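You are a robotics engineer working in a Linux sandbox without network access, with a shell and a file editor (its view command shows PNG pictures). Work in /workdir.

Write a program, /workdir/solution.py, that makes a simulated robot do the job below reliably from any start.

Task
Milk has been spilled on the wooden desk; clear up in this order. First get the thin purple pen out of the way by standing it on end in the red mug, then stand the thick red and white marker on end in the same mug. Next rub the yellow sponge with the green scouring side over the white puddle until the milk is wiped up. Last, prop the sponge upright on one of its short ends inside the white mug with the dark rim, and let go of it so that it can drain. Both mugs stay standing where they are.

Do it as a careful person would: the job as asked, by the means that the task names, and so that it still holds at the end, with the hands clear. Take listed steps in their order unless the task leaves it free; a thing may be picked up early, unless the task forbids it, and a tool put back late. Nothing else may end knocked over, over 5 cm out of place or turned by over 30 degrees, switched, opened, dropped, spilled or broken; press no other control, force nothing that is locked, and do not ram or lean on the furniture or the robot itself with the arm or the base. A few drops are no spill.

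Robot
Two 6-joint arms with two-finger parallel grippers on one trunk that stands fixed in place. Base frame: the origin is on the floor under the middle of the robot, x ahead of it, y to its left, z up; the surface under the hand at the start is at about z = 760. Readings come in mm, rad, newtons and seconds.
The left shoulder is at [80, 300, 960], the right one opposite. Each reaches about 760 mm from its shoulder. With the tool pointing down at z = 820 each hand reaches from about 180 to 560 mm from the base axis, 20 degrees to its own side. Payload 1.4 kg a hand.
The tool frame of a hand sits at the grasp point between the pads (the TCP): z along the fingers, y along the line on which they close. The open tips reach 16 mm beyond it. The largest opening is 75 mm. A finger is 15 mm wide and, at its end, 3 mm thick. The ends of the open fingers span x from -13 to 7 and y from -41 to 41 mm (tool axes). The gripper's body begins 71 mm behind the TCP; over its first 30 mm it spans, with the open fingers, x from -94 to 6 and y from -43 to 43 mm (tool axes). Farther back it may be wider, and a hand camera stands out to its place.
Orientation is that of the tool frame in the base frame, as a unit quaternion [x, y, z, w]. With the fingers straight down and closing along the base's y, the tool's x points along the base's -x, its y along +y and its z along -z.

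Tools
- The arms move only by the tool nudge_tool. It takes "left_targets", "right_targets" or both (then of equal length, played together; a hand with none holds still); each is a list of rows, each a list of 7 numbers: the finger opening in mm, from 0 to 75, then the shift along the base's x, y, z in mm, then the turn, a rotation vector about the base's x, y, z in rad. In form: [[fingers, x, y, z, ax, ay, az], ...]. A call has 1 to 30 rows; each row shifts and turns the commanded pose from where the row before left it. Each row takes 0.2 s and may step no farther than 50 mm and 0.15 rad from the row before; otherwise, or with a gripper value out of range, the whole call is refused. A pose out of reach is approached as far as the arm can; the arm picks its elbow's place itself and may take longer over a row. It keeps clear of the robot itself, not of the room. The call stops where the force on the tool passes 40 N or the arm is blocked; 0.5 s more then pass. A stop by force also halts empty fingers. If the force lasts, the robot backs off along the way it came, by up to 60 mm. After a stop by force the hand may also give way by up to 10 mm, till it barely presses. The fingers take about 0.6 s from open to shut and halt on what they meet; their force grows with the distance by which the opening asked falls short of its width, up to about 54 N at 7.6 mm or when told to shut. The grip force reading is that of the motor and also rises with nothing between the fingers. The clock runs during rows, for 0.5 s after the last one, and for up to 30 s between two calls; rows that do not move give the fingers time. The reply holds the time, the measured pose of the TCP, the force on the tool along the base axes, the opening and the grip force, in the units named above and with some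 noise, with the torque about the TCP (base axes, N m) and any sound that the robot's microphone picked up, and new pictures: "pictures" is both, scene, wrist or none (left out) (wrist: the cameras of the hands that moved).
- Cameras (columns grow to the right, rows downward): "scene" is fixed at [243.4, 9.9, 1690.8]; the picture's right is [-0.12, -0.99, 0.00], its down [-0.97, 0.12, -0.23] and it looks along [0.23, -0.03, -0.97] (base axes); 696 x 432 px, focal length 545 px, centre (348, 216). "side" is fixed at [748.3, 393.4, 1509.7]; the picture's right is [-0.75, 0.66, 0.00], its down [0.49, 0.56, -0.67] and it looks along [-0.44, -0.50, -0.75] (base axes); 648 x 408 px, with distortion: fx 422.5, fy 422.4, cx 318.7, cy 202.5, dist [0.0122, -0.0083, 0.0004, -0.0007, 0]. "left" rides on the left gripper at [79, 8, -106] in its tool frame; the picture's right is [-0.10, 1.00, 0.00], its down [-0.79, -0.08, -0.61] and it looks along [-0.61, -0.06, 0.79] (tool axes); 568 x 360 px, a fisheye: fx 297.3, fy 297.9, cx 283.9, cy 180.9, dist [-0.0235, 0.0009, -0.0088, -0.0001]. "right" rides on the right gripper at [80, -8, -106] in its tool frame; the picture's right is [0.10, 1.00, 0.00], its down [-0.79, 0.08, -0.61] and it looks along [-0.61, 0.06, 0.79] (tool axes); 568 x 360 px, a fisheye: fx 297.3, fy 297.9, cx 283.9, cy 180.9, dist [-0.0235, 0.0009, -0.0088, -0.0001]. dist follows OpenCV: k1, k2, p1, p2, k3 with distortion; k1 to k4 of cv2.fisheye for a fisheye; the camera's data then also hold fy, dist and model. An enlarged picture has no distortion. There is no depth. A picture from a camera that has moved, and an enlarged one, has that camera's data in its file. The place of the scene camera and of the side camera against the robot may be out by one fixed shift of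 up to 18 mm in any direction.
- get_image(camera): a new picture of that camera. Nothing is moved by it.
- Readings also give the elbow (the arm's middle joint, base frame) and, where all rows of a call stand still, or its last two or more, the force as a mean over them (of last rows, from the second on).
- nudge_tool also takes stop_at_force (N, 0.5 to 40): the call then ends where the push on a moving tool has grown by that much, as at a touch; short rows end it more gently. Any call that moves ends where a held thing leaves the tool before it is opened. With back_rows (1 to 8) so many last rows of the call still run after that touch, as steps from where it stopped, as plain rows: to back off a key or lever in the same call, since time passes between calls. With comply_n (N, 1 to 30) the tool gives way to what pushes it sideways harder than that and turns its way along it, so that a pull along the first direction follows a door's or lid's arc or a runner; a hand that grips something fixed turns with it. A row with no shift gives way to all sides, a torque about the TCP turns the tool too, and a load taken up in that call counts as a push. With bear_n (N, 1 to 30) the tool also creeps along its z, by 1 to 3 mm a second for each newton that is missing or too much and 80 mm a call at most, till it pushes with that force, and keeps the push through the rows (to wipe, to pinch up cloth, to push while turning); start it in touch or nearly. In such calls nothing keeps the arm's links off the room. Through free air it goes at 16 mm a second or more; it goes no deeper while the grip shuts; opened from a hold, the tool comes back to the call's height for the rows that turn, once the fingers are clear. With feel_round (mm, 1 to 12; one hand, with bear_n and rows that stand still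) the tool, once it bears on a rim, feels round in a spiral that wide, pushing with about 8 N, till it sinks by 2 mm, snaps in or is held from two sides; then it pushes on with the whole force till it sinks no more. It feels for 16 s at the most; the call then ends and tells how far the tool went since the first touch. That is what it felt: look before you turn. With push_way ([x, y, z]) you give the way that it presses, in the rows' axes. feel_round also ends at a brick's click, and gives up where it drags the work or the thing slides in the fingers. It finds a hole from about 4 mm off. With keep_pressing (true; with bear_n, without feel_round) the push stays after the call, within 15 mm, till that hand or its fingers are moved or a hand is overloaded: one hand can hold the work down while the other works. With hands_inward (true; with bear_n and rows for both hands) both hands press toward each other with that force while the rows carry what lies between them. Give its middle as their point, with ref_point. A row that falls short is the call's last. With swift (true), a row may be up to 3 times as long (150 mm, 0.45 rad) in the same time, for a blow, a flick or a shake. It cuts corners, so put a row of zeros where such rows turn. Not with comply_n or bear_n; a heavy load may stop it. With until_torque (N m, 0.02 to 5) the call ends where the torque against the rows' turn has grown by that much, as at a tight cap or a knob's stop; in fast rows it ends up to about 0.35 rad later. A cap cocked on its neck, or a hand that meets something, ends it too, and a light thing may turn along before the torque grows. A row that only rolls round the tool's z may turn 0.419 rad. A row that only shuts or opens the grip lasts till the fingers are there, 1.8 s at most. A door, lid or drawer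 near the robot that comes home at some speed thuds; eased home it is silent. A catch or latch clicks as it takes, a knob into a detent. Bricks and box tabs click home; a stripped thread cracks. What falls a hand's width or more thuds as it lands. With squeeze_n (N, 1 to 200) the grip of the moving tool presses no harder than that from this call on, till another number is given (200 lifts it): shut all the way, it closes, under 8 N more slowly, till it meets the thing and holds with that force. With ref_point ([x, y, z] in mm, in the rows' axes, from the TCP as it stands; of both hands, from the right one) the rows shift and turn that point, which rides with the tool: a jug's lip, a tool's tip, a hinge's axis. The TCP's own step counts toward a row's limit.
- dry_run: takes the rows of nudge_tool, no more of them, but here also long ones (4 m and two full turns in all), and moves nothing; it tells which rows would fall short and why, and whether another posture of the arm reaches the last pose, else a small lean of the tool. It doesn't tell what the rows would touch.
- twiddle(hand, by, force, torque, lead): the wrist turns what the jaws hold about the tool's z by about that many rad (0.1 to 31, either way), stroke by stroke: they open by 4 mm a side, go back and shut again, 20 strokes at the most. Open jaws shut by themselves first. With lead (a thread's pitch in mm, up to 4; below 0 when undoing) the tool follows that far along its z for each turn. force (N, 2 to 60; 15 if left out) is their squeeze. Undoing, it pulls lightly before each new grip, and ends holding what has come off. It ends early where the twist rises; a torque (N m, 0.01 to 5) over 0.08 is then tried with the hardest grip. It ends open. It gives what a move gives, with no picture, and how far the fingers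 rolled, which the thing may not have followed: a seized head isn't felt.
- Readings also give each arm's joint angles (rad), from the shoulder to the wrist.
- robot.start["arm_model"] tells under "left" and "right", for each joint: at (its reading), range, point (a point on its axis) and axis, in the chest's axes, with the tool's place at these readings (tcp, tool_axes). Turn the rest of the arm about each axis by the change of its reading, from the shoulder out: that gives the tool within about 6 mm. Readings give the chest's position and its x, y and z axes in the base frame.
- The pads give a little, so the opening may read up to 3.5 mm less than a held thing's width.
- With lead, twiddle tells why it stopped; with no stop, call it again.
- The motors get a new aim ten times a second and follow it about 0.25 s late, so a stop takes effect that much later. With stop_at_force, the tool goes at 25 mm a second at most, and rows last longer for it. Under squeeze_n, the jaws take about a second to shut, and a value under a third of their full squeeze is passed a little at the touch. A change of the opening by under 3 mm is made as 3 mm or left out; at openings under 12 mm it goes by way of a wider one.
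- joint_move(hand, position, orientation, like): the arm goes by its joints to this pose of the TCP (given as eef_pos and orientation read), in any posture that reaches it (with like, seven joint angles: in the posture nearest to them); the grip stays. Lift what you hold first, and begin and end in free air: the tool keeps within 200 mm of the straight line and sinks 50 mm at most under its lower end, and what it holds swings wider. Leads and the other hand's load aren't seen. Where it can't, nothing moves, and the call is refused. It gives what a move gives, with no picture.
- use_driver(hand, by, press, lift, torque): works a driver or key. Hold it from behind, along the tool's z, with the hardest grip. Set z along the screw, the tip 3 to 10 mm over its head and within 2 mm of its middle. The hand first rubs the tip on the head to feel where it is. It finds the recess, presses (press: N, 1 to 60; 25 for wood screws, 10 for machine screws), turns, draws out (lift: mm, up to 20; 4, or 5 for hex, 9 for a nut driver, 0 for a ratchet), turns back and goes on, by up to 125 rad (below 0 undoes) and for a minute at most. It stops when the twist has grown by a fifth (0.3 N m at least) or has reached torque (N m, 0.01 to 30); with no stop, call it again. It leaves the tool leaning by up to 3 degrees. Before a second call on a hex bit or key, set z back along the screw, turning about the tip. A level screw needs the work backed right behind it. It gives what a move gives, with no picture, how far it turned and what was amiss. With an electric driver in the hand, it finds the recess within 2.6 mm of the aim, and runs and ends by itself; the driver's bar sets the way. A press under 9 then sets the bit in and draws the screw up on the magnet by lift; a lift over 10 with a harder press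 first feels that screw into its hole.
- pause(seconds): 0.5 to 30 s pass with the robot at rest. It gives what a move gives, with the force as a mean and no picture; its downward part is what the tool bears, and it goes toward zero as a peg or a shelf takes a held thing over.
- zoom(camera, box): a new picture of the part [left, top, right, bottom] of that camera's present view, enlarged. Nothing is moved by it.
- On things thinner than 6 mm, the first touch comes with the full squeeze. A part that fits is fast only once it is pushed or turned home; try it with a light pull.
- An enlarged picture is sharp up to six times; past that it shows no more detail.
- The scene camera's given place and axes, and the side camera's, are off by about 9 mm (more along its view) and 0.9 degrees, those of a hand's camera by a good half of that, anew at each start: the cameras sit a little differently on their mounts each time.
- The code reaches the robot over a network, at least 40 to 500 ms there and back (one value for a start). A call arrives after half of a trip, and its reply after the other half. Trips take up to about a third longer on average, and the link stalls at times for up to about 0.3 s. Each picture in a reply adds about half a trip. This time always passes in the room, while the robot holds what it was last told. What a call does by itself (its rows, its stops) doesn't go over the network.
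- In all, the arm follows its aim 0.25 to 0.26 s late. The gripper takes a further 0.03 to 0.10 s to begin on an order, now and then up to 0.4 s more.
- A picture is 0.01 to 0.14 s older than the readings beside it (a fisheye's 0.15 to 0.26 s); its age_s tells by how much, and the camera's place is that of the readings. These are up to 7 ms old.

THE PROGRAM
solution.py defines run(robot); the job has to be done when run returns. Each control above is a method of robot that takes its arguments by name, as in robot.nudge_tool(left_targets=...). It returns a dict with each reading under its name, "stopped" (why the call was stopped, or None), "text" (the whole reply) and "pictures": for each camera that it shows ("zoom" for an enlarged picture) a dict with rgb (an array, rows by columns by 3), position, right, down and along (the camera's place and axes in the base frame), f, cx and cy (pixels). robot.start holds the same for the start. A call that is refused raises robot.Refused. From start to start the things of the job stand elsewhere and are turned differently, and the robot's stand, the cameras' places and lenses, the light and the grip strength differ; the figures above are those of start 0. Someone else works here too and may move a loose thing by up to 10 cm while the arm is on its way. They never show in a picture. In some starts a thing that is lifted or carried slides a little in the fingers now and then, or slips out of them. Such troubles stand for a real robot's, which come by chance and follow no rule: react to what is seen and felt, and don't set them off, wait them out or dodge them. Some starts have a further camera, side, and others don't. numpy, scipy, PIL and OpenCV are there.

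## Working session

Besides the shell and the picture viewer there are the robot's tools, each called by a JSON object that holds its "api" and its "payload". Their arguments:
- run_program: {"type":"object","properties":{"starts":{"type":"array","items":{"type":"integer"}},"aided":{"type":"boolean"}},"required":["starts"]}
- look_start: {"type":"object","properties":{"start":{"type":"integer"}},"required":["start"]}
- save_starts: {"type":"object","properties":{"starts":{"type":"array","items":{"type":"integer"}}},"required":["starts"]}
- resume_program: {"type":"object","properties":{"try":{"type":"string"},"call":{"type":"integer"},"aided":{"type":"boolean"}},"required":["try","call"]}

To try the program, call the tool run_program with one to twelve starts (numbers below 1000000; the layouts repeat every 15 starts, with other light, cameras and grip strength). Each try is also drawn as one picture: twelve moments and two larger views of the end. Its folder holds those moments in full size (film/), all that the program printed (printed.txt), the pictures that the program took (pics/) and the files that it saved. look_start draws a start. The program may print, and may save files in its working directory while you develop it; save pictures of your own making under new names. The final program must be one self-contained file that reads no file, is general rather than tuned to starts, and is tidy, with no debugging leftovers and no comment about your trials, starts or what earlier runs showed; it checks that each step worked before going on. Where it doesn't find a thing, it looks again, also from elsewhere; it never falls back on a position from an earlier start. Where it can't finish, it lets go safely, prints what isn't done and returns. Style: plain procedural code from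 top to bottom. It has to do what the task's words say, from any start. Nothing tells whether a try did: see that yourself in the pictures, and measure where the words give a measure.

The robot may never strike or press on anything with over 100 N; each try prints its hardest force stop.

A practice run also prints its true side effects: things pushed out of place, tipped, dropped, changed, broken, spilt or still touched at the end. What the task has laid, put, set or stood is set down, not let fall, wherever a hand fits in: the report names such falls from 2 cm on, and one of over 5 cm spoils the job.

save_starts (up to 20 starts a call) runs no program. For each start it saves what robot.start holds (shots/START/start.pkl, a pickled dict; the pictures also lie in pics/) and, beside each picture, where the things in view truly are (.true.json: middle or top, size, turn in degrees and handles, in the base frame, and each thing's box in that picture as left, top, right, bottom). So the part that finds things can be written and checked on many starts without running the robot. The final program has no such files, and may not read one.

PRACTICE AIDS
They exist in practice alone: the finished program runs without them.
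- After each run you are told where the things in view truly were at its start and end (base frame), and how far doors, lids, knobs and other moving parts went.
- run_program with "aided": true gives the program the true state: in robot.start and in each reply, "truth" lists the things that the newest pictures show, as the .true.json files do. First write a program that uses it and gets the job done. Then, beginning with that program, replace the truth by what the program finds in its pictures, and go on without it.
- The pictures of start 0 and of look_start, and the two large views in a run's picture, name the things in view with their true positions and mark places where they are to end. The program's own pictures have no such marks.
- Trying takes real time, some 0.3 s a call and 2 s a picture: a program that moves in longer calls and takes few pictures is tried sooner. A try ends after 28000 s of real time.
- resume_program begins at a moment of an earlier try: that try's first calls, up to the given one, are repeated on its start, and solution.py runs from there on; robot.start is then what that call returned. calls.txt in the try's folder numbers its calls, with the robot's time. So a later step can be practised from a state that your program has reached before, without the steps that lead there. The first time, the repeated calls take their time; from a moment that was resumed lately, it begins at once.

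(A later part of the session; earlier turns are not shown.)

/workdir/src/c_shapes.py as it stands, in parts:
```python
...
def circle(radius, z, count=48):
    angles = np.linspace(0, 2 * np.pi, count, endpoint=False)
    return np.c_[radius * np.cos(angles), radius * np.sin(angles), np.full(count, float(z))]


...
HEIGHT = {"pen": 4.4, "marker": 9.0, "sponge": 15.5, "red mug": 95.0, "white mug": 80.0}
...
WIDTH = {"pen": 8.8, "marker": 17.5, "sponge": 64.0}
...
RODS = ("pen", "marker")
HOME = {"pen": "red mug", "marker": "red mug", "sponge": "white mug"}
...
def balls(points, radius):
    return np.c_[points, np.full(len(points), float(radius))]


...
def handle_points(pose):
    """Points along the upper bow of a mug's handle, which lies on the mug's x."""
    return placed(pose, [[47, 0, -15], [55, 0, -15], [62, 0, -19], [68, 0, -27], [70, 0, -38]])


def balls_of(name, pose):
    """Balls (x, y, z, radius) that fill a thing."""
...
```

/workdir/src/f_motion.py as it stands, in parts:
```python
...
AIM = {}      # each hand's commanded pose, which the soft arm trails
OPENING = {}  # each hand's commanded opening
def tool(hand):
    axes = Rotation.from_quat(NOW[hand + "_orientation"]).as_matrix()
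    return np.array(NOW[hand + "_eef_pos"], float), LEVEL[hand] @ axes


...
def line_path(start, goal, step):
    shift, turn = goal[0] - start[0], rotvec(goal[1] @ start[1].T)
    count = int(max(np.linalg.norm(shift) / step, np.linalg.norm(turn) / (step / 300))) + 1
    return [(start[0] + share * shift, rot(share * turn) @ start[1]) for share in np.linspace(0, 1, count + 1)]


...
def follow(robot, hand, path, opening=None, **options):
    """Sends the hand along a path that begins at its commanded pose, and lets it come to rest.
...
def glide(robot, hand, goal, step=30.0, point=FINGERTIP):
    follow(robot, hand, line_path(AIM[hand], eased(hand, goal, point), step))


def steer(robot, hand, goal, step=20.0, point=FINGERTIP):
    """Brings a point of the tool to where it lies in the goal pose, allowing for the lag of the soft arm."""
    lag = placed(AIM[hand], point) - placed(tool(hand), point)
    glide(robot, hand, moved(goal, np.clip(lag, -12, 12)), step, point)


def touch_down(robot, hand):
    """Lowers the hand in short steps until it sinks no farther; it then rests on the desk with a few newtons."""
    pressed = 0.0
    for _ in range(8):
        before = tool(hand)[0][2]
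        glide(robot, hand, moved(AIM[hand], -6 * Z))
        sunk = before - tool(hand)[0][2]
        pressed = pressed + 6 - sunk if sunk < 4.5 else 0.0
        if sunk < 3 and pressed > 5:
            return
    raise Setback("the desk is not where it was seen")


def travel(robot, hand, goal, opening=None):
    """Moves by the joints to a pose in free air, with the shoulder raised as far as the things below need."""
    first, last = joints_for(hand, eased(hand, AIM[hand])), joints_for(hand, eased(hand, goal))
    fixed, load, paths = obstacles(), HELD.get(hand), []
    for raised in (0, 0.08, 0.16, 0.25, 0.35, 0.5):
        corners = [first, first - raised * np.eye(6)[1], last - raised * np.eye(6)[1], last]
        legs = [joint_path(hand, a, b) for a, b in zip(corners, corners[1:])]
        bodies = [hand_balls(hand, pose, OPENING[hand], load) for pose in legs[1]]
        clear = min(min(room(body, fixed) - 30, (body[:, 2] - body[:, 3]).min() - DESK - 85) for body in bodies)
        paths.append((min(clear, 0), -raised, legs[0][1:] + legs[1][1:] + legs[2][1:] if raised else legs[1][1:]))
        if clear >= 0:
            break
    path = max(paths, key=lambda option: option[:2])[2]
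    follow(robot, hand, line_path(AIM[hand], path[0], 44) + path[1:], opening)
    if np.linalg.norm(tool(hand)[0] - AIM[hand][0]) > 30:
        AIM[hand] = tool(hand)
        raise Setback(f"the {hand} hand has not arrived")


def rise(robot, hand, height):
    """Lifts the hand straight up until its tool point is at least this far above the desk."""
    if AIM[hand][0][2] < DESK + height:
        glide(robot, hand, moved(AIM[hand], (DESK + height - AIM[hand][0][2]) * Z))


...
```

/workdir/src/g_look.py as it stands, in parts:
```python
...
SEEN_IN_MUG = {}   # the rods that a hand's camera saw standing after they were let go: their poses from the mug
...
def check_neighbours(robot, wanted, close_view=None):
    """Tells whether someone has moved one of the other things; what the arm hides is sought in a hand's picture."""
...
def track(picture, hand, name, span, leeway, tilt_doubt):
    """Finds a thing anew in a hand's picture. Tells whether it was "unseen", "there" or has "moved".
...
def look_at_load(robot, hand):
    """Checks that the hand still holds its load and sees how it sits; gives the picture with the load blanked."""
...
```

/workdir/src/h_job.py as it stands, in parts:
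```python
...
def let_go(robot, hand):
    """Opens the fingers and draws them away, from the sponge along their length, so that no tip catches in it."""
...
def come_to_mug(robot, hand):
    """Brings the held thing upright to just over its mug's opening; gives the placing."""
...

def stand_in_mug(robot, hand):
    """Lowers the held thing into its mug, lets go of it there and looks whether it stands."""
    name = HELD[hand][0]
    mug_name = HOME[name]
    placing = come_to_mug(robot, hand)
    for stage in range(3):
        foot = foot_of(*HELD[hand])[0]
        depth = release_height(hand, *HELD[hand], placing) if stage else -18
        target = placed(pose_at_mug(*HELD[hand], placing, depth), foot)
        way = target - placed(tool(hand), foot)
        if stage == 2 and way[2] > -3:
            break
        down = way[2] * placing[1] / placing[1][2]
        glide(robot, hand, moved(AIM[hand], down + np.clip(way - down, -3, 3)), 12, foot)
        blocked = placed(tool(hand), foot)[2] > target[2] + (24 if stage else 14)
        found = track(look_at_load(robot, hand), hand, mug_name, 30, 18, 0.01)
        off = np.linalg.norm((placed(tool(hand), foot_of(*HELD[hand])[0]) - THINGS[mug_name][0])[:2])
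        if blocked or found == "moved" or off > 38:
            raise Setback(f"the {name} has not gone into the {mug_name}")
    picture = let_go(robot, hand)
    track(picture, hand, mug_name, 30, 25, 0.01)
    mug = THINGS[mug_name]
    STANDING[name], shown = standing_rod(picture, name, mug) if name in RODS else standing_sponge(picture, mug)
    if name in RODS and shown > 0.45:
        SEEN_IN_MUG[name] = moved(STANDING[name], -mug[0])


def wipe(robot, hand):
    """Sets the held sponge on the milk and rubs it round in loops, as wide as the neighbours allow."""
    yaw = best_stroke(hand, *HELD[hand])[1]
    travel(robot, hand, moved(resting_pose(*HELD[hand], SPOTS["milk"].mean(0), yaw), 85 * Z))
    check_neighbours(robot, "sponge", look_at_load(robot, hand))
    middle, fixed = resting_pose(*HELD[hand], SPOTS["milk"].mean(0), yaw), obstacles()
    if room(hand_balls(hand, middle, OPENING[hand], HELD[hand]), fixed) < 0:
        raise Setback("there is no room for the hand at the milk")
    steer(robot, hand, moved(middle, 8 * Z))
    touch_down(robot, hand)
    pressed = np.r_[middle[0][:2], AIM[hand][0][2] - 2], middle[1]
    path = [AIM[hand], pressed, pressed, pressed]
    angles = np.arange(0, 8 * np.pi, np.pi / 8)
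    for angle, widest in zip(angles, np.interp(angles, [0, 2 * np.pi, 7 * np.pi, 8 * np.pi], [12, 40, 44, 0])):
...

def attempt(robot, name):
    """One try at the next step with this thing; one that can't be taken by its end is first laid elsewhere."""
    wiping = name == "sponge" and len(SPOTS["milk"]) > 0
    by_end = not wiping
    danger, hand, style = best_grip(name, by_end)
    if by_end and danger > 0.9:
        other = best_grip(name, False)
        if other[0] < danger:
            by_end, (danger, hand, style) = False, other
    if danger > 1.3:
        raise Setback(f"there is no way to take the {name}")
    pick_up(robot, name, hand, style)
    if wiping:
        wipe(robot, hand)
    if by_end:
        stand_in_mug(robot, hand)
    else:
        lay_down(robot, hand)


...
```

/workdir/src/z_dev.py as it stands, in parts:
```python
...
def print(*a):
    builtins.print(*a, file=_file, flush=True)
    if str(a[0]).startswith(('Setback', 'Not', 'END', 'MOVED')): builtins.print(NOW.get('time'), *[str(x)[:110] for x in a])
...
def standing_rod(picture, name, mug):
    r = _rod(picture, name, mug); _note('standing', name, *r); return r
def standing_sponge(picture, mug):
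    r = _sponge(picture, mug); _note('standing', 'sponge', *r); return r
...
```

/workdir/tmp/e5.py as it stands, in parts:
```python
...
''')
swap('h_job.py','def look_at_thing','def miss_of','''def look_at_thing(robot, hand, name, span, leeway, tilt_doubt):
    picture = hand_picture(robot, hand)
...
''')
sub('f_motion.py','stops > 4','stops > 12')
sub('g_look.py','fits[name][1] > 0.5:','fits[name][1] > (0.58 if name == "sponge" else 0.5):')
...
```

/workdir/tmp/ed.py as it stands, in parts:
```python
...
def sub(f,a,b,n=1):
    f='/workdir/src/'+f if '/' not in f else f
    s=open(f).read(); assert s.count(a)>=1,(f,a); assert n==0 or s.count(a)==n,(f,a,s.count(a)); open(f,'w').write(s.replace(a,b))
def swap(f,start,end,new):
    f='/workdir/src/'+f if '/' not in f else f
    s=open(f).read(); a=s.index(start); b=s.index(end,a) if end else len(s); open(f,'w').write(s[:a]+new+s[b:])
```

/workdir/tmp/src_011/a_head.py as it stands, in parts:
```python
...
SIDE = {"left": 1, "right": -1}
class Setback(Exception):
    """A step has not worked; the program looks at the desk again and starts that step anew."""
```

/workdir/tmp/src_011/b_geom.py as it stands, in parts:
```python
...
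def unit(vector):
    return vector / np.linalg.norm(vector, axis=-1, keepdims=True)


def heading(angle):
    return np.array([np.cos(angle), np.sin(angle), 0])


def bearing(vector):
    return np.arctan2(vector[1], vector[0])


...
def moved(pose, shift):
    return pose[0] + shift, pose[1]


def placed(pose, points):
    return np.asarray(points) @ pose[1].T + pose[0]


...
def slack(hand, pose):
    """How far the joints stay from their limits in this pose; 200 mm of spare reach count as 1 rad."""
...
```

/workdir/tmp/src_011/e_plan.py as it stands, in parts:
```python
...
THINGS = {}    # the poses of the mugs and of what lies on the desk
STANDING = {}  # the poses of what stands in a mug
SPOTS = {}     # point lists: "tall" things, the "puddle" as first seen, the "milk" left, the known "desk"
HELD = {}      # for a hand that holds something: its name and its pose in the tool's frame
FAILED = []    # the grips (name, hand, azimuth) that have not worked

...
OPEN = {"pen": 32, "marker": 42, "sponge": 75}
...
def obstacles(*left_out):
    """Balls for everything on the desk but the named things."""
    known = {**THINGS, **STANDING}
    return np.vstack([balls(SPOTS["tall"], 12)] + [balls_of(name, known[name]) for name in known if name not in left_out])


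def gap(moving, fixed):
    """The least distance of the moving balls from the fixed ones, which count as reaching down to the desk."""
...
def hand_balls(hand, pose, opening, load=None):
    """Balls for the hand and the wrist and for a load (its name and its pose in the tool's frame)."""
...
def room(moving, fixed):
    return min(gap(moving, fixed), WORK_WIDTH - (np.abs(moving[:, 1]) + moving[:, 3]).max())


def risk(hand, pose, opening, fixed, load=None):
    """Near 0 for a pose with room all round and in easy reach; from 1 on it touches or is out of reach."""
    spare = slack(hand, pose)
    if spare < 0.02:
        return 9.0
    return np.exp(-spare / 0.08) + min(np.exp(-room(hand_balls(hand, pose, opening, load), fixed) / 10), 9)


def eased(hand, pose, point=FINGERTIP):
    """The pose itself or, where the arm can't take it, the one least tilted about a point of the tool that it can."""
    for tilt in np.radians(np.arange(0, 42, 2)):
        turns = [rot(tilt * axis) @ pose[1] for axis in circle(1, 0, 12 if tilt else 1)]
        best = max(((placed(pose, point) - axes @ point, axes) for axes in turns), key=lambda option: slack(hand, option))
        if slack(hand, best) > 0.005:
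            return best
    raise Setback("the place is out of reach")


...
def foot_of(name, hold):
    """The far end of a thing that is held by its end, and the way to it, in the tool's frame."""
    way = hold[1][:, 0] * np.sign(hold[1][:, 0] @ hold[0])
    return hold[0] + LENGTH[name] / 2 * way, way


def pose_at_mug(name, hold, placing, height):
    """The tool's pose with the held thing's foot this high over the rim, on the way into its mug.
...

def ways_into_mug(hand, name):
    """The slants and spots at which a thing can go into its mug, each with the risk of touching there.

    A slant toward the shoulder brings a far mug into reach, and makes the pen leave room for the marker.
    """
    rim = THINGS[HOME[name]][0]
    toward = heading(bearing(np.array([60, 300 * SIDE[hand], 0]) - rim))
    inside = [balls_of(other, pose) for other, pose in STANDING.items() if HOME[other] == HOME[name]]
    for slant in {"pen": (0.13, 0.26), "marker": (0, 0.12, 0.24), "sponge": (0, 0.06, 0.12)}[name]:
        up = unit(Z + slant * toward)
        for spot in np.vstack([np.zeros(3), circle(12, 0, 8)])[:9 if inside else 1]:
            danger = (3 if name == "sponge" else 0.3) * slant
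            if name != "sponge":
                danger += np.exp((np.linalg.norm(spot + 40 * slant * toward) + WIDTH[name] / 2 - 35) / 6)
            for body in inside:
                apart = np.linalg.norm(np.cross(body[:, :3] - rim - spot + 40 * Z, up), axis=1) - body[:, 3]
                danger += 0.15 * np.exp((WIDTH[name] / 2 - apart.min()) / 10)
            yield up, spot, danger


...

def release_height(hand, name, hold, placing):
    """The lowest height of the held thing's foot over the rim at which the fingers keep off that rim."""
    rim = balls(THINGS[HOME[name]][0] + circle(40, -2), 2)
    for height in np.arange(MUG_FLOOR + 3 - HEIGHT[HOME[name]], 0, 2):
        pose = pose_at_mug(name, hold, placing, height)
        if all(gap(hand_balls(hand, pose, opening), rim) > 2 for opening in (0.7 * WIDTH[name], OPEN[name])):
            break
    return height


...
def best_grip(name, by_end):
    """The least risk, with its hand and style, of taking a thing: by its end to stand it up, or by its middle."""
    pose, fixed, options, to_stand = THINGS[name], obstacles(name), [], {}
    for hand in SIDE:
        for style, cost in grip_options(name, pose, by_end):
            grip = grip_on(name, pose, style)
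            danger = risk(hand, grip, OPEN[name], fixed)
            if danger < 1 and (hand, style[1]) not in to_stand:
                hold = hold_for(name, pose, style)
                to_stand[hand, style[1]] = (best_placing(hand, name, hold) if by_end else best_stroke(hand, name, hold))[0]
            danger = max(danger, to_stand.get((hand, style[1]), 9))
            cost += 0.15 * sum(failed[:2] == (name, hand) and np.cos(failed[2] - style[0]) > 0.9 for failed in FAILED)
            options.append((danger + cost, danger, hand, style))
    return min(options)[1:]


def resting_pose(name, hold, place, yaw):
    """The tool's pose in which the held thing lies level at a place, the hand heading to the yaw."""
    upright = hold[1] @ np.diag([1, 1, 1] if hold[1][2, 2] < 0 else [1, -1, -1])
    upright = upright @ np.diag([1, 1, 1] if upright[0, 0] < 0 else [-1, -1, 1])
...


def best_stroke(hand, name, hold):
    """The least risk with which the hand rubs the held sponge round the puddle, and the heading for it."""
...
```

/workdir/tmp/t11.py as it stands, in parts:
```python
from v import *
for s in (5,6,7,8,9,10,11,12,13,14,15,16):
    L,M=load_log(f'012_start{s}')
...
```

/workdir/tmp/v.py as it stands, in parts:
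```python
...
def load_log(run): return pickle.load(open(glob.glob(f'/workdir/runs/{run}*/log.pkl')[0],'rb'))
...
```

View /workdir/tmp/m.png

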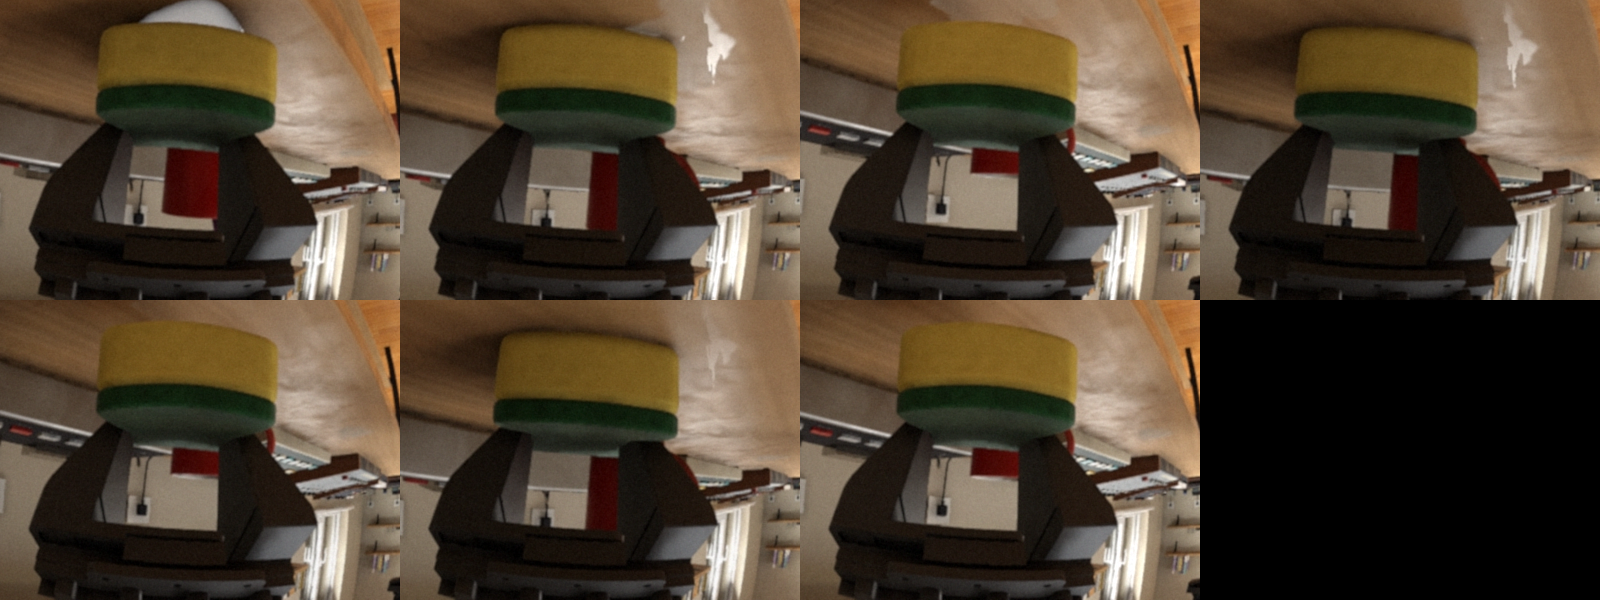

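```bash
cd /workdir && grep -n "wipe\|held sponge\|milk" runs/012_start16/log.txt | sed 's/stopped in row/STOP/; s/(right hand).*//' | cut -c1-200 | head -32; grep -n "wipe\|milk" runs/012_start14/log.txt | sed 's/stopped in row/STOP/; s/(right hand).*//' | cut -c1-200 | head -24
```

```text
240:      [44] held sponge q=0.64 [-1.3  0.  13.9] foot [-47.   -4.6  23.7] pitch 77.9
241:89 t=117.8 r wipe/travel n=7 [ 416.8 -176.7  875.6] lag [ 1.5 -1.3  6.7] [ 0.4 -0.7 -0.2] F [-0.6, -0.6, 1.3] o 42.1 6.2  
244:      [45] held sponge q=0.72 [-0.8  0.  15.1] foot [-46.2  -5.8  25.8] pitch 76.7
248:92 t=120.8 r wipe/steer/glide n=6 [ 414.8 -173.9  792.7] lag [ 1.9 -0.1  6.3] [ 0.5 -0.4 -0.3] F [1.0, 0.0, 1.2] o 42.1 5.7  
250:93 t=122.0 r wipe/touch_down/glide n=2 [ 415.3 -173.5  786.8] lag [2.4 0.3 6.4] [ 0.5 -0.4 -0.3] F [-0.2, -0.7, 2.0] o 42.2 6.4  
252:94 t=123.1 r wipe/touch_down/glide n=2 [ 416.4 -173.4  783.6] lag [3.5 0.4 9.2] [ 0.4 -0.6 -0.3] F [-0.7, -1.4, 3.9] o 42.2 6.7  
254:95 t=124.2 r wipe/touch_down/glide n=2 [ 416.8 -173.3  780.6] lag [ 3.9  0.5 12.2] [ 0.2 -0.8 -0.3] F [0.0, -1.5, 5.9] o 42.2 7.3  
256:96 t=125.3 r wipe/touch_down/glide n=2 [ 417.7 -173.4  777.6] lag [ 4.8  0.4 15.2] [ 0.2 -1.2 -0.4] F [-1.7, 0.1, 7.3] o 42.2 7.5  
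258:97 t=126.5 r wipe/touch_down/glide n=2 [ 417.8 -173.4  777. ] lag [ 4.9  0.4 20.6] [ 0.  -1.2 -0.4] F [-3.5, -1.1, 11.5] o 42.4 7.8  
260:98 t=129.8 r wipe n=30 [ 417.2 -174.8  780.2] lag [31.5 29.2 25.8] [-3.  -5.4 -1.3] F [-0.5, -0.6, 1.3] o 42.2 7.3 STOP 12 
262:99 t=133.9 r wipe n=30 [ 422.2 -176.9  781.6] lag [  7.5 -43.8  27.2] [-9.2 -4.1 -1.7] F [-0.5, -1.2, 1.1] o 42.2 6.9 STOP 15 
264:100 t=135.7 r wipe n=30 [ 422.  -176.8  781.7] lag [-32.7 -18.3  27.3] [-6.9 -8.5 -2.5] F [1.3, -0.3, 1.7] o 42.2 7.0 STOP 4 
266:101 t=137.2 r wipe n=30 [ 423.1 -178.1  781.3] lag [ -8.2 -43.2  26.9] [ -3.6 -10.6  -1.8] F [1.1, -0.1, 0.7] o 42.2 6.3 STOP 3 
268:102 t=138.8 r wipe n=30 [ 423.8 -177.5  780.6] lag [  9.1 -46.   26.2] [  0.1 -10.5  -0.9] F [1.0, 1.0, 0.7] o 42.2 6.1 STOP 3 
270:103 t=140.5 r wipe n=30 [ 426.3 -177.6  780.1] lag [ 28.3 -42.9  25.7] [ 4.  -9.5  0.7] F [0.0, 0.7, 0.1] o 42.2 6.6 STOP 3 
272:104 t=144.1 r wipe n=30 [ 427.5 -179.8  781.5] lag [ 43.8 -35.7  27.1] [-10.3  -5.   -1.8] F [1.0, -0.9, 1.1] o 42.2 6.4 STOP 13 
274:105 t=145.8 r wipe n=30 [ 427.  -181.4  782.1] lag [12.3 -6.3 27.7] [-10.3  -6.1  -2.4] F [0.9, -1.3, 0.5] o 42.2 6.3 STOP 4 
276:106 t=147.4 r wipe n=30 [ 425.8 -181.3  783.4] lag [11.1 -6.2 29. ] [-8.9 -8.9 -3. ] F [-0.9, -1.5, 2.2] o 42.2 6.5 STOP 4 
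278:107 t=149.1 r wipe n=29 [ 423.8 -178.7  782.7] lag [ 9.1 -3.6 28.3] [ -5.2 -10.4  -2.7] F [-2.5, -1.0, 0.4] o 42.2 7.0 STOP 4 
280:108 t=150.8 r wipe n=28 [ 421.6 -174.3  780.7] lag [ 6.9  0.8 26.3] [-0.2 -9.7 -1. ] F [-0.5, -0.7, 0.3] o 42.2 6.9 STOP 4 
282:109 t=152.5 r wipe n=26 [ 423.  -174.9  779.7] lag [ 8.3  0.2 25.3] [ 5.  -8.9  0.9] F [0.7, 0.1, 1.4] o 42.2 6.4 STOP 3 
284:110 t=156.2 r wipe n=25 [ 423.4 -178.6  781.5] lag [ 8.7 -3.5 27.1] [-10.8  -4.5  -1.7] F [1.0, 0.8, 1.0] o 42.2 6.5 STOP 13 
292:      [47] held sponge q=0.77 [-2.  -0.  14.2] foot [-47.9  -4.4  23.2] pitch 79.0
329:      milk left 724.5
365:      [60] held sponge q=0.65 [ 0.1  0.  16.4] foot [-41.7  -0.3  37.9] pitch 62.7
366:143 t=200.0 r wipe/travel n=7 [ 384.6 -166.4  873.4] lag [-1.6  7.2  1. ] [2.1 0.5 0.5] F [-0.1, 0.6, 1.7] o 42.2 7.4  
369:      [61] held sponge q=0.64 [-0.1  0.  16.3] foot [-41.9  -0.1  37.7] pitch 62.8
371:146 t=202.6 r wipe/steer/glide n=5 [ 386.4 -174.1  795.7] lag [-1.6  7.3  1.6] [1.9 0.6 0. ] F [0.4, 0.3, 1.7] o 42.2 6.8  
373:147 t=203.8 r wipe/touch_down/glide n=2 [ 386.7 -174.2  789. ] lag [-1.3  7.2  0.9] [1.9 0.6 0. ] F [0.0, -0.4, 1.6] o 42.2 7.0  
375:148 t=204.9 r wipe/touch_down/glide n=2 [ 387.  -173.9  784.3] lag [-1.   7.5  2.2] [1.9 0.6 0. ] F [-0.4, 0.6, 1.5] o 42.2 6.5  
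377:149 t=206.1 r wipe/touch_down/glide n=2 [ 387.9 -174.2  781.2] lag [-0.1  7.2  5.1] [ 1.9  0.3 -0. ] F [-1.8, 0.4, 3.2] o 42.2 7.4  
379:150 t=207.2 r wipe/touch_down/glide n=2 [ 388.2 -173.7  779.1] lag [0.2 7.7 9. ] [2.  0.4 0. ] F [-0.7, 0.1, 7.3] o 42.2 7.7  
239:90 t=102.5 r wipe/travel n=8 [ 415.8 -115.2  882.7] lag [ 1.3 -0.   5.7] [ 0.4 -0.6  0.1] F [3.0, 0.6, 1.7] o 42.4 5.7  
244:93 t=104.7 r wipe/steer/glide n=6 [ 412.1 -114.4  800. ] lag [0.3 1.3 3. ] [ 0.6 -0.   0.1] F [1.5, -0.3, 1.9] o 42.4 5.9  
246:94 t=105.7 r wipe/touch_down/glide n=2 [ 412.7 -114.2  795.7] lag [0.9 1.5 4.7] [ 0.6 -0.2  0. ] F [-0.2, -0.5, 1.7] o 42.4 5.4  
248:95 t=106.7 r wipe/touch_down/glide n=2 [ 413.1 -113.6  790.7] lag [1.3 2.1 5.7] [ 0.5 -0.2  0. ] F [1.7, -0.6, 1.9] o 42.4 6.4  
250:96 t=107.6 r wipe/touch_down/glide n=2 [ 413.7 -113.6  788.7] lag [1.9 2.1 9.7] [ 0.5 -0.5 -0.1] F [-0.2, -1.7, 3.8] o 42.4 6.9  
252:97 t=108.6 r wipe/touch_down/glide n=2 [ 414.2 -113.8  785.6] lag [ 2.4  1.9 12.6] [ 0.4 -0.5 -0.1] F [-1.3, -0.9, 6.0] o 42.4 7.6  
254:98 t=110.0 r wipe/touch_down/glide n=2 [ 414.6 -114.7  786.7] lag [ 2.8  1.  19.7] [ 0.2 -0.7 -0.1] F [-0.6, -0.2, 2.9] o 42.9 7.2 STOP 2 
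256:99 t=110.8 r wipe/touch_down/glide n=1 [ 415.9 -114.9  782.4] lag [ 4.1  0.8 15.4] [ 0.5 -1.  -0.2] F [-4.3, -1.6, 10.7] o 43.2 7.5  
258:100 t=111.8 r wipe/touch_down/glide n=2 [ 415.5 -113.9  780.9] lag [ 3.7  1.8 19.9] [ 0.4 -1.  -0.1] F [-2.2, -0.1, 13.3] o 43.2 8.2  
260:101 t=118.4 r wipe n=30 [ 419.6 -115.2  783. ] lag [35.3 29.5 24. ] [ 5.8 -7.9  0.5] F [2.2, 4.8, 6.7] o 42.9 6.5  
262:102 t=125.3 r wipe n=30 [ 428.3 -110.9  789.5] lag [59.   4.8 30.5] [ -1.3 -13.7  -2. ] F [0.8, -1.1, 0.1] o 42.9 6.6 STOP 30 
264:103 t=128.3 r wipe n=12 [ 425.3 -110.1  781.2] lag [12.   5.6 22.2] [ 1.5 -1.8 -0.1] F [1.5, -1.5, 12.7] o 42.9 7.7  
266:104 t=129.9 r wipe/rise/glide n=5 [ 405.5 -114.7  849.2] lag [ -7.8   1.  -10.8] [-0.1  2.5  0.4] F [-1.4, -1.3, -2.2] o 42.9 6.6  
310:      milk left 447.75
350:139 t=169.5 r wipe/travel n=18 [ 369.1 -105.1  875.9] lag [-8.5  6.  -2.2] [ 2.6 -0.3  1.6] F [-0.5, 0.5, 1.0] o 42.4 6.4  
355:142 t=171.5 r wipe/steer/glide n=5 [ 376.9 -111.2  802. ] lag [-8.6  6.2 -0.8] [ 2.7 -0.5  1. ] F [-2.4, -1.4, 1.4] o 42.4 6.7  
357:143 t=172.5 r wipe/touch_down/glide n=2 [ 377.9 -111.2  797.9] lag [-7.6  6.2  1.1] [ 2.8 -0.6  1. ] F [-0.1, -0.1, 0.7] o 42.4 6.5  
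359:144 t=173.5 r wipe/touch_down/glide n=2 [ 377.8 -111.   790.7] lag [-7.7  6.4 -0.1] [ 2.7 -0.5  1. ] F [-0.6, 0.4, 1.6] o 42.4 6.5  
361:145 t=174.4 r wipe/touch_down/glide n=2 [ 378.3 -111.2  787.9] lag [-7.2  6.2  3.1] [ 2.8 -0.7  0.9] F [-0.2, 0.0, 3.9] o 42.4 7.0  
363:146 t=175.4 r wipe/touch_down/glide n=2 [ 378.5 -111.3  784.5] lag [-7.   6.1  5.7] [ 2.8 -0.8  1.2] F [-1.5, 0.5, 5.8] o 42.7 7.4  
365:147 t=176.4 r wipe/touch_down/glide n=2 [ 379.1 -111.   782.2] lag [-6.4  6.4  9.4] [ 2.7 -0.9  1.2] F [-2.5, -0.4, 8.3] o 42.7 8.0  
367:148 t=181.9 r wipe n=30 [ 385.3 -113.4  784.4] lag [37.1 26.2 13.6] [-5.9  1.3  0.9] F [-0.4, -0.1, 2.3] o 42.4 7.0 STOP 23 
369:149 t=186.1 r wipe n=30 [ 386.7 -129.2  785.4] lag [-30.3  -2.1  14.6] [-9.   5.7  1. ] F [-0.9, -1.1, 2.0] o 42.4 7.1 STOP 17 
371:150 t=187.8 r wipe n=30 [396.5 -93.  784.6] lag [11.6 25.4 13.8] [-5.8 -2.1 -0.7] F [0.9, -0.6, 1.0] o 42.4 7.1 STOP 4 
```

```bash
cd /workdir/tmp && cat > t12.py <<'EOF'
from v import *
for s in (5,6,7,8,9,10,11,12,13,14,15,16):
    L,M=load_log(f'012_start{s}'); out={}
    for i,(h,path,q,t,where,held) in enumerate(M):
        if where=='stand_in_mug/glide':
            n=held[h][0]; prev=M[i-1]; lag0=prev[3][0][2]-prev[1][-1][0][2]; lag=t[0][2]-path[-1][0][2]
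            out.setdefault(n,[]).append(f'{path[-1][0][2]-path[0][0][2]:.0f}:{lag-lag0:.0f}')
    print(s,out)
EOF
python t12.py
```

```text
5 {'pen': ['-43:-1', '-68:1', '-4:1'], 'marker': ['-43:-0', '-70:31', '-45:1', '-71:21', '-21:22'], 'sponge': ['-28:1', '-46:-0', '-7:-1']}
6 {'pen': ['-44:2', '-72:-0'], 'marker': ['-46:-1', '-68:17', '-23:25', '-42:1', '-70:-3', '-7:1'], 'sponge': ['-41:-0', '-50:0']}
7 {'pen': ['-34:11', '-80:2', '-7:-4'], 'marker': ['-30:1', '-71:-0'], 'sponge': ['-40:0', '-47:-0']}
8 {'pen': ['-47:5', '-66:-4'], 'marker': ['-35:10', '-81:-1'], 'sponge': ['-32:-1', '-46:2', '-7:-1']}
9 {'pen': ['-36:9', '-73:-0', '-3:-2'], 'marker': ['-45:1', '-72:4', '-7:6'], 'sponge': ['-22:11', '-62:-0', '-3:-1']}
10 {'pen': ['-44:-0', '-67:-1', '-5:1'], 'marker': ['-41:4', '-72:23', '-29:19'], 'sponge': ['-24:1', '-44:0']}
11 {'pen': ['-29:12', '-80:0', '-5:-3'], 'marker': ['-36:1', '-71:0', '-4:-1'], 'sponge': ['-39:-0', '-46:1', '-10:-0']}
12 {'pen': ['-47:-0', '-64:0', '-5:0'], 'marker': ['-38:1', '-72:17', '-21:21'], 'sponge': ['-41:0', '-42:-0']}
13 {'pen': ['-48:2', '-66:-5'], 'marker': ['-44:3', '-76:-1'], 'sponge': ['-29:1', '-47:-0']}
14 {'pen': ['-43:1', '-68:-1'], 'marker': ['-41:3', '-72:2'], 'sponge': ['-44:1', '-47:-1']}
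15 {'pen': ['-41:5', '-73:0'], 'marker': ['-43:8', '-70:-3'], 'sponge': ['-43:-1', '-40:1', '-8:0']}
16 {'pen': ['-44:-1', '-73:-2'], 'marker': ['-44:2', '-71:-5'], 'sponge': ['-28:1', '-51:-1']}
```

```bash
cd /workdir && cp -r src tmp/src_012 && cat tmp/ed.py && cat > tmp/e20.py <<'EOF'
from ed import *
swap('e_plan.py', 'def ways_into_mug', 'def release_height', '''def standing_in(mug_name):
    return [name for name in STANDING if HOME[name] == mug_name]


def ways_into_mug(hand, name):
    """The slants and spots at which a thing can go into its mug, each with the risk of touching there.

    A slant toward the shoulder brings a far mug into reach, and makes the pen leave room for the marker.
    """
    rim = THINGS[HOME[name]][0]
    toward = heading(bearing(np.array([60, 300 * SIDE[hand], 0]) - rim))
    inside = [balls_of(other, STANDING[other]) for other in standing_in(HOME[name])]
    for slant in {"pen": (0.13, 0.26), "marker": (0, 0.12, 0.24), "sponge": (0, 0.06, 0.12)}[name]:
        up = unit(Z + slant * toward)
        for spot in np.vstack([np.zeros(3), circle(14, 0, 12)])[:13 if inside else 1]:
            danger = (3 if name == "sponge" else 0.3) * slant
            for over, weight in ((40, 1), (-50, 0.3)) if name in RODS else ():
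                danger += weight * np.exp((np.linalg.norm(spot + over * slant * toward) + WIDTH[name] / 2 - 35) / 6)
            for body in inside:
                apart = np.linalg.norm(np.cross(body[:, :3] - rim - spot + 40 * Z, up), axis=1) - body[:, 3]
                danger += 0.2 * np.exp((WIDTH[name] / 2 - apart.min()) / 10)
            yield up, spot, danger


def best_placing(hand, name, hold):
    """The least risk with which the hand stands the held thing in its mug, and the placing for it."""
    mug_name = HOME[name]
    fixed = np.vstack([obstacles(name, mug_name, *standing_in(mug_name)), balls(handle_points(THINGS[mug_name]), 7)])
    inside = np.vstack([fixed[:0]] + [balls_of(other, STANDING[other]) for other in standing_in(mug_name)])
    best = 9.0, None
    for up, spot, danger in sorted(ways_into_mug(hand, name), key=lambda way: way[2]):
        for azimuth in np.radians(np.arange(-180, 180, 6)):
            placing = azimuth, up, spot
            total = danger + 2 * penalty(mug_name, hand, azimuth)
            if total < best[0]:
                total += np.exp(-slack(hand, pose_at_mug(name, hold, placing, 45)) / 0.08)
            if total < best[0]:
                pose = pose_at_mug(name, hold, placing, 14 - HEIGHT[mug_name])
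                total += risk(hand, pose, OPEN[name], fixed) + np.exp(-gap(hand_balls(hand, pose, WIDTH[name]), inside) / 8)
                best = min(best, (total, placing), key=lambda option: option[0])
    return best


''')
sub('e_plan.py', '''            cost += 0.15 * sum(failed[:2] == (name, hand) and np.cos(failed[2] - style[0]) > 0.9 for failed in FAILED)
            options.append((danger + cost, danger, hand, style))''', '''            options.append((danger + cost + penalty(name, hand, style[0]), danger, hand, style))''')
sub('e_plan.py', '''def eased(hand''', '''def penalty(name, hand, azimuth):
    """What it costs to come at a thing or a mug in a way that has failed before."""
    return 0.15 * sum(failed[:2] == (name, hand) and np.cos(failed[2] - azimuth) > 0.9 for failed in FAILED)


def eased(hand''')
sub('e_plan.py', '# the grips (name, hand, azimuth) that have not worked', '# the ways (name, hand, azimuth) to a thing or into a mug that have not worked')
swap('f_motion.py', 'def touch_down', 'def travel', '''def touch_down(robot, hand):
    """Lowers the hand in short steps until it sinks no farther; gives how far its command lies beyond the touch."""
    pressed = 0.0
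    for _ in range(8):
        before = tool(hand)[0][2]
        glide(robot, hand, moved(AIM[hand], -6 * Z))
        sunk = before - tool(hand)[0][2]
        pressed = pressed + 6 - sunk if sunk < 4.5 else 0.0
        if sunk < 3 and pressed > 5:
            return pressed
    raise Setback("the desk is not where it was seen")


def sink(robot, hand, shift, point, give):
    """Lowers the hand by a shift, in steps; where it is held up by more than the give, it eases off and says so."""
    start, aim = tool(hand)[0][2], AIM[hand]
    for share in np.linspace(0, 1, int(abs(shift[2]) / 16) + 2)[1:]:
        glide(robot, hand, moved(aim, share * shift), 12, point)
        short = tool(hand)[0][2] - start - share * shift[2]
        if short > give:
            glide(robot, hand, moved(AIM[hand], short * Z), 12, point)
            return False
    return True


''')
swap('h_job.py', 'def stand_in_mug', 'def attempt', '''def stand_in_mug(robot, hand):
    """Lowers the held thing into its mug, lets go of it there and looks whether it stands."""
    name = HELD[hand][0]
    mug_name = HOME[name]
    placing, free = come_to_mug(robot, hand), True
    FAILED.append((mug_name, hand, placing[0]))
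    for stage in range(3):
        foot = foot_of(*HELD[hand])[0]
        depth = release_height(hand, *HELD[hand], placing) if stage else -18
        target = placed(pose_at_mug(*HELD[hand], placing, depth), foot)
        way = target - placed(tool(hand), foot)
        if stage == 2 and (way[2] > -3 or not free):
            break
        down = way[2] * placing[1] / placing[1][2]
        free = sink(robot, hand, down + np.clip(way - down, -3, 3), foot, 10 if stage else 16)
        blocked = placed(tool(hand), foot)[2] > target[2] + 16
        found = track(look_at_load(robot, hand), hand, mug_name, 30, 18, 0.01)
        off = np.linalg.norm((placed(tool(hand), foot_of(*HELD[hand])[0]) - THINGS[mug_name][0])[:2])
        if blocked or found == "moved" or off > 38:
            raise Setback(f"the {name} has not gone into the {mug_name}")
    FAILED.pop()
    picture = let_go(robot, hand)
    track(picture, hand, mug_name, 30, 25, 0.01)
    mug = THINGS[mug_name]
    STANDING[name], shown = standing_rod(picture, name, mug) if name in RODS else standing_sponge(picture, mug)
    if name in RODS and shown > 0.45:
        SEEN_IN_MUG[name] = moved(STANDING[name], -mug[0])


def wipe(robot, hand):
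    """Sets the held sponge on the milk and rubs it round in loops, as wide as the neighbours allow.

    Where the sponge clings to the desk and lags behind the hand's command, the hand presses less.
    """
    yaw = best_stroke(hand, *HELD[hand])[1]
    travel(robot, hand, moved(resting_pose(*HELD[hand], SPOTS["milk"].mean(0), yaw), 85 * Z))
    check_neighbours(robot, "sponge", look_at_load(robot, hand))
    middle, fixed = resting_pose(*HELD[hand], SPOTS["milk"].mean(0), yaw), obstacles()
    if room(hand_balls(hand, middle, OPENING[hand], HELD[hand]), fixed) < 0:
        raise Setback("there is no room for the hand at the milk")
    steer(robot, hand, moved(middle, 8 * Z))
    level = touch_down(robot, hand) - 7 + AIM[hand][0][2] - middle[0][2]
    for count, widest in enumerate((15, 25, 35, 42, 42, 42, 42, 42, 42, 30, 0)):
        path, before = [AIM[hand]], tool(hand)[0]
        for angle in yaw + np.pi * (count + 0.5 + np.arange(1, 9) / 8):
            for radius in np.linspace(widest, 0, 12):
                pose = moved(middle, radius * heading(angle))
                if slack(hand, pose) > 0.05 and room(hand_balls(hand, pose, OPENING[hand], HELD[hand]), fixed) > 12:
                    break
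            path += line_path(path[-1], moved(pose, level * Z), 22)[1:]
        follow(robot, hand, path)
        lag = (np.linalg.norm(path[-1][0] - path[0][0]) - np.linalg.norm(tool(hand)[0] - before)) / 2
        level += np.clip((lag - 12) / 4, 0, 3)
    rise(robot, hand, 100)
    look_at_load(robot, hand)


''')
EOF
cd tmp && python e20.py && cd .. && bash tmp/build.sh && cd tmp && python t11.py
```

```text
import re
def sub(f,a,b,n=1):
    f='/workdir/src/'+f if '/' not in f else f
    s=open(f).read(); assert s.count(a)>=1,(f,a); assert n==0 or s.count(a)==n,(f,a,s.count(a)); open(f,'w').write(s.replace(a,b))
def swap(f,start,end,new):
    f='/workdir/src/'+f if '/' not in f else f
    s=open(f).read(); a=s.index(start); b=s.index(end,a) if end else len(s); open(f,'w').write(s[:a]+new+s[b:])
1470 solution.py
5 left hand-pen 2.5 foot over floor [32.   1.6 36.9] plan 0.5 96 [0.0, 0.0, 1.0] [12.1  7.   0. ]
6 left hand-pen 1.1 foot over floor [26.   4.9 21.4] plan 0.7 90 [-0.11, 0.05, 0.99] [14.  0.  0.]
7 left hand-pen 16.9 foot over floor [14.8 -9.9  2.6] plan 0.55 90 [-0.11, 0.05, 0.99] [14.  0.  0.]
8 left hand-pen -2.3 foot over floor [ 8.7 -7.1  2.4] plan 0.89 90 [-0.1, 0.06, 0.99] [0. 0. 0.]
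9 left hand-pen 19.6 foot over floor [19.3 -4.1  7.2] plan 0.52 90 [-0.11, 0.04, 0.99] [14.  0.  0.]
10 left hand-pen 1.4 foot over floor [27.3 -3.2 26.8] plan 0.76 96 [0.0, 0.0, 1.0] [ 0. 14.  0.]
11 left hand-pen 19.4 foot over floor [ 15.9 -10.5   3.5] plan 0.58 90 [0.0, 0.0, 1.0] [ 0. 14.  0.]
12 left hand-pen 9.1 foot over floor [-1.2 10.9 20.3] plan 0.53 96 [0.0, 0.0, 1.0] [ 0. 14.  0.]
13 left hand-pen 13.9 foot over floor [22.8 -5.4  2.2] plan 0.71 96 [-0.11, 0.05, 0.99] [12.1  7.   0. ]
14 left hand-pen 5.7 foot over floor [11.2 -3.4  5. ] plan 0.51 90 [0.0, 0.0, 1.0] [12.1  7.   0. ]
15 left hand-pen 13.7 foot over floor [19.2 -3.8  4. ] plan 0.48 96 [0.0, 0.0, 1.0] [ 0. 14.  0.]
16 right hand-pen 8.1 foot over floor [ 5.9 13.2 -2.9] plan 0.67 150 [-0.19, -0.13, 0.97] [ 0. 14.  0.]
```

```bash
cd /workdir && python tmp/t_plan.py 2>&1 | cut -c1-330 | grep -v wipe
```

```text
0 pen 0.18 l [0.0, 40.0, 0.0] side 0.15 -132 sl 0.25 [0. 0.] rel 3 look 123/10/a15/s0.15/z51 | marker 0.59 l [64.0, 34.0, 0.0] side 0.59 -138 sl 0.12 [ -0. -14.] rel 3 look 109/17/a15/s0.10/z50 | 
1 pen 0.15 l [1.0, 40.0, 0.0] side 0.15 -144 sl 0.25 [0. 0.] rel 3 look 123/10/a15/s0.19/z50 | marker 0.68 l [-86.0, 40.0, 0.0] side 0.68 -150 sl 0.12 [ -0. -14.] rel 3 look 103/14/a15/s0.11/z53 | 
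2 pen 0.30 r [10.0, 40.0, 0.0] side 0.30 -84 sl 0.25 [0. 0.] rel 3 look 123/10/a15/s0.14/z50 | marker 0.74 l [4.0, 34.0, 0.0] side 0.74 84 sl 0.23 [14.  0.] rel 3 look 92/23/a15/s0.08/z48 | 
3 pen 0.09 l [16.0, 34.0, 0.0] side 0.09 -132 sl 0.13 [0. 0.] rel 3 look 91/22/a15/s0.09/z51 | marker 0.50 l [35.0, 34.0, 0.0] side 0.50 -138 sl 0.00 [ -7.  -12.1] rel 3 look 89/21/a15/s-0.09/z57 | 
4 pen 0.26 l [302.0, 34.0, 0.0] side 0.26 -144 sl 0.25 [0. 0.] rel 5 look 130/13/a15/s0.14/z46 | marker 0.82 l [-29.0, 34.0, 0.0] side 0.82 -144 sl 0.23 [ -0. -14.] rel 3 look 90/22/a15/s0.09/z48 | 
5 pen 0.09 l [-11.0, 34.0, 0.0] side 0.09 -132 sl 0.13 [0. 0.] rel 3 look 110/17/a15/s0.11/z49 | marker 0.49 l [261.0, 34.0, 0.0] side 0.49 -132 sl 0.12 [  7.  -12.1] rel 3 look 92/23/a15/s0.11/z53 | 
6 pen 0.11 l [15.0, 34.0, 0.0] side 0.11 -138 sl 0.13 [0. 0.] rel 3 look 73/28/a15/s0.09/z54 | marker 0.56 l [309.0, 34.0, 0.0] side 0.56 -138 sl 0.12 [  7.  -12.1] rel 3 look 74/28/a15/s-0.04/z58 | 
7 pen 0.20 l [0.0, 40.0, 0.0] side 0.20 -138 sl 0.13 [0. 0.] rel 3 look 67/25/a15/s0.08/z58 | marker 0.63 l [280.0, 34.0, 0.0] side 0.63 -144 sl 0.00 [ -7.  -12.1] rel 3 look 107/16/a15/s-0.14/z54 | 
8 pen 0.26 l [5.0, 34.0, 0.0] side 0.26 -144 sl 0.25 [0. 0.] rel 5 look 130/13/a15/s0.14/z46 | marker 0.82 l [-56.0, 34.0, 0.0] side 0.82 -144 sl 0.23 [ -0. -14.] rel 3 look 90/22/a15/s0.09/z48 | 
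9 pen 0.25 l [3.0, 40.0, 0.0] side 0.09 -132 sl 0.13 [0. 0.] rel 3 look 67/25/a15/s0.10/z58 | marker 0.50 l [314.0, 34.0, 0.0] side 0.50 -138 sl 0.00 [ -7.  -12.1] rel 3 look 89/21/a15/s-0.09/z57 | 
10 pen 0.14 l [355.0, 34.0, 0.0] side 0.14 -138 sl 0.13 [0. 0.] rel 3 look 110/17/a15/s0.08/z49 | marker 0.57 l [-93.0, 34.0, 0.0] side 0.57 -138 sl 0.12 [  7.  -12.1] rel 3 look 92/23/a15/s-0.01/z53 | 
11 pen 0.16 l [12.0, 34.0, 0.0] side 0.16 -138 sl 0.13 [0. 0.] rel 3 look 110/17/a15/s0.10/z49 | marker 0.54 l [275.0, 34.0, 0.0] side 0.54 -138 sl 0.12 [  7.  -12.1] rel 3 look 74/28/a15/s0.09/z58 | 
12 pen 0.09 l [12.0, 34.0, 0.0] side 0.09 -132 sl 0.13 [0. 0.] rel 3 look 91/22/a15/s0.09/z51 | marker 0.50 l [328.0, 34.0, 0.0] side 0.50 -138 sl 0.00 [ -7.  -12.1] rel 3 look 89/21/a15/s-0.09/z57 | 
13 pen 0.33 l [-2.0, 34.0, 0.0] side 0.33 -138 sl 0.13 [0. 0.] rel 3 look 91/22/a15/s-0.02/z50 | marker 0.80 l [272.0, 34.0, 0.0] side 0.80 -138 sl 0.23 [  7.  -12.1] rel 3 look 131/14/a15/s0.08/z48 | 
14 pen 0.12 l [-6.0, 34.0, 0.0] side 0.11 -138 sl 0.13 [0. 0.] rel 3 look 73/28/a15/s0.09/z54 | marker 0.56 l [333.0, 34.0, 0.0] side 0.56 -138 sl 0.12 [  7.  -12.1] rel 3 look 74/28/a15/s-0.04/z58 | 
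```

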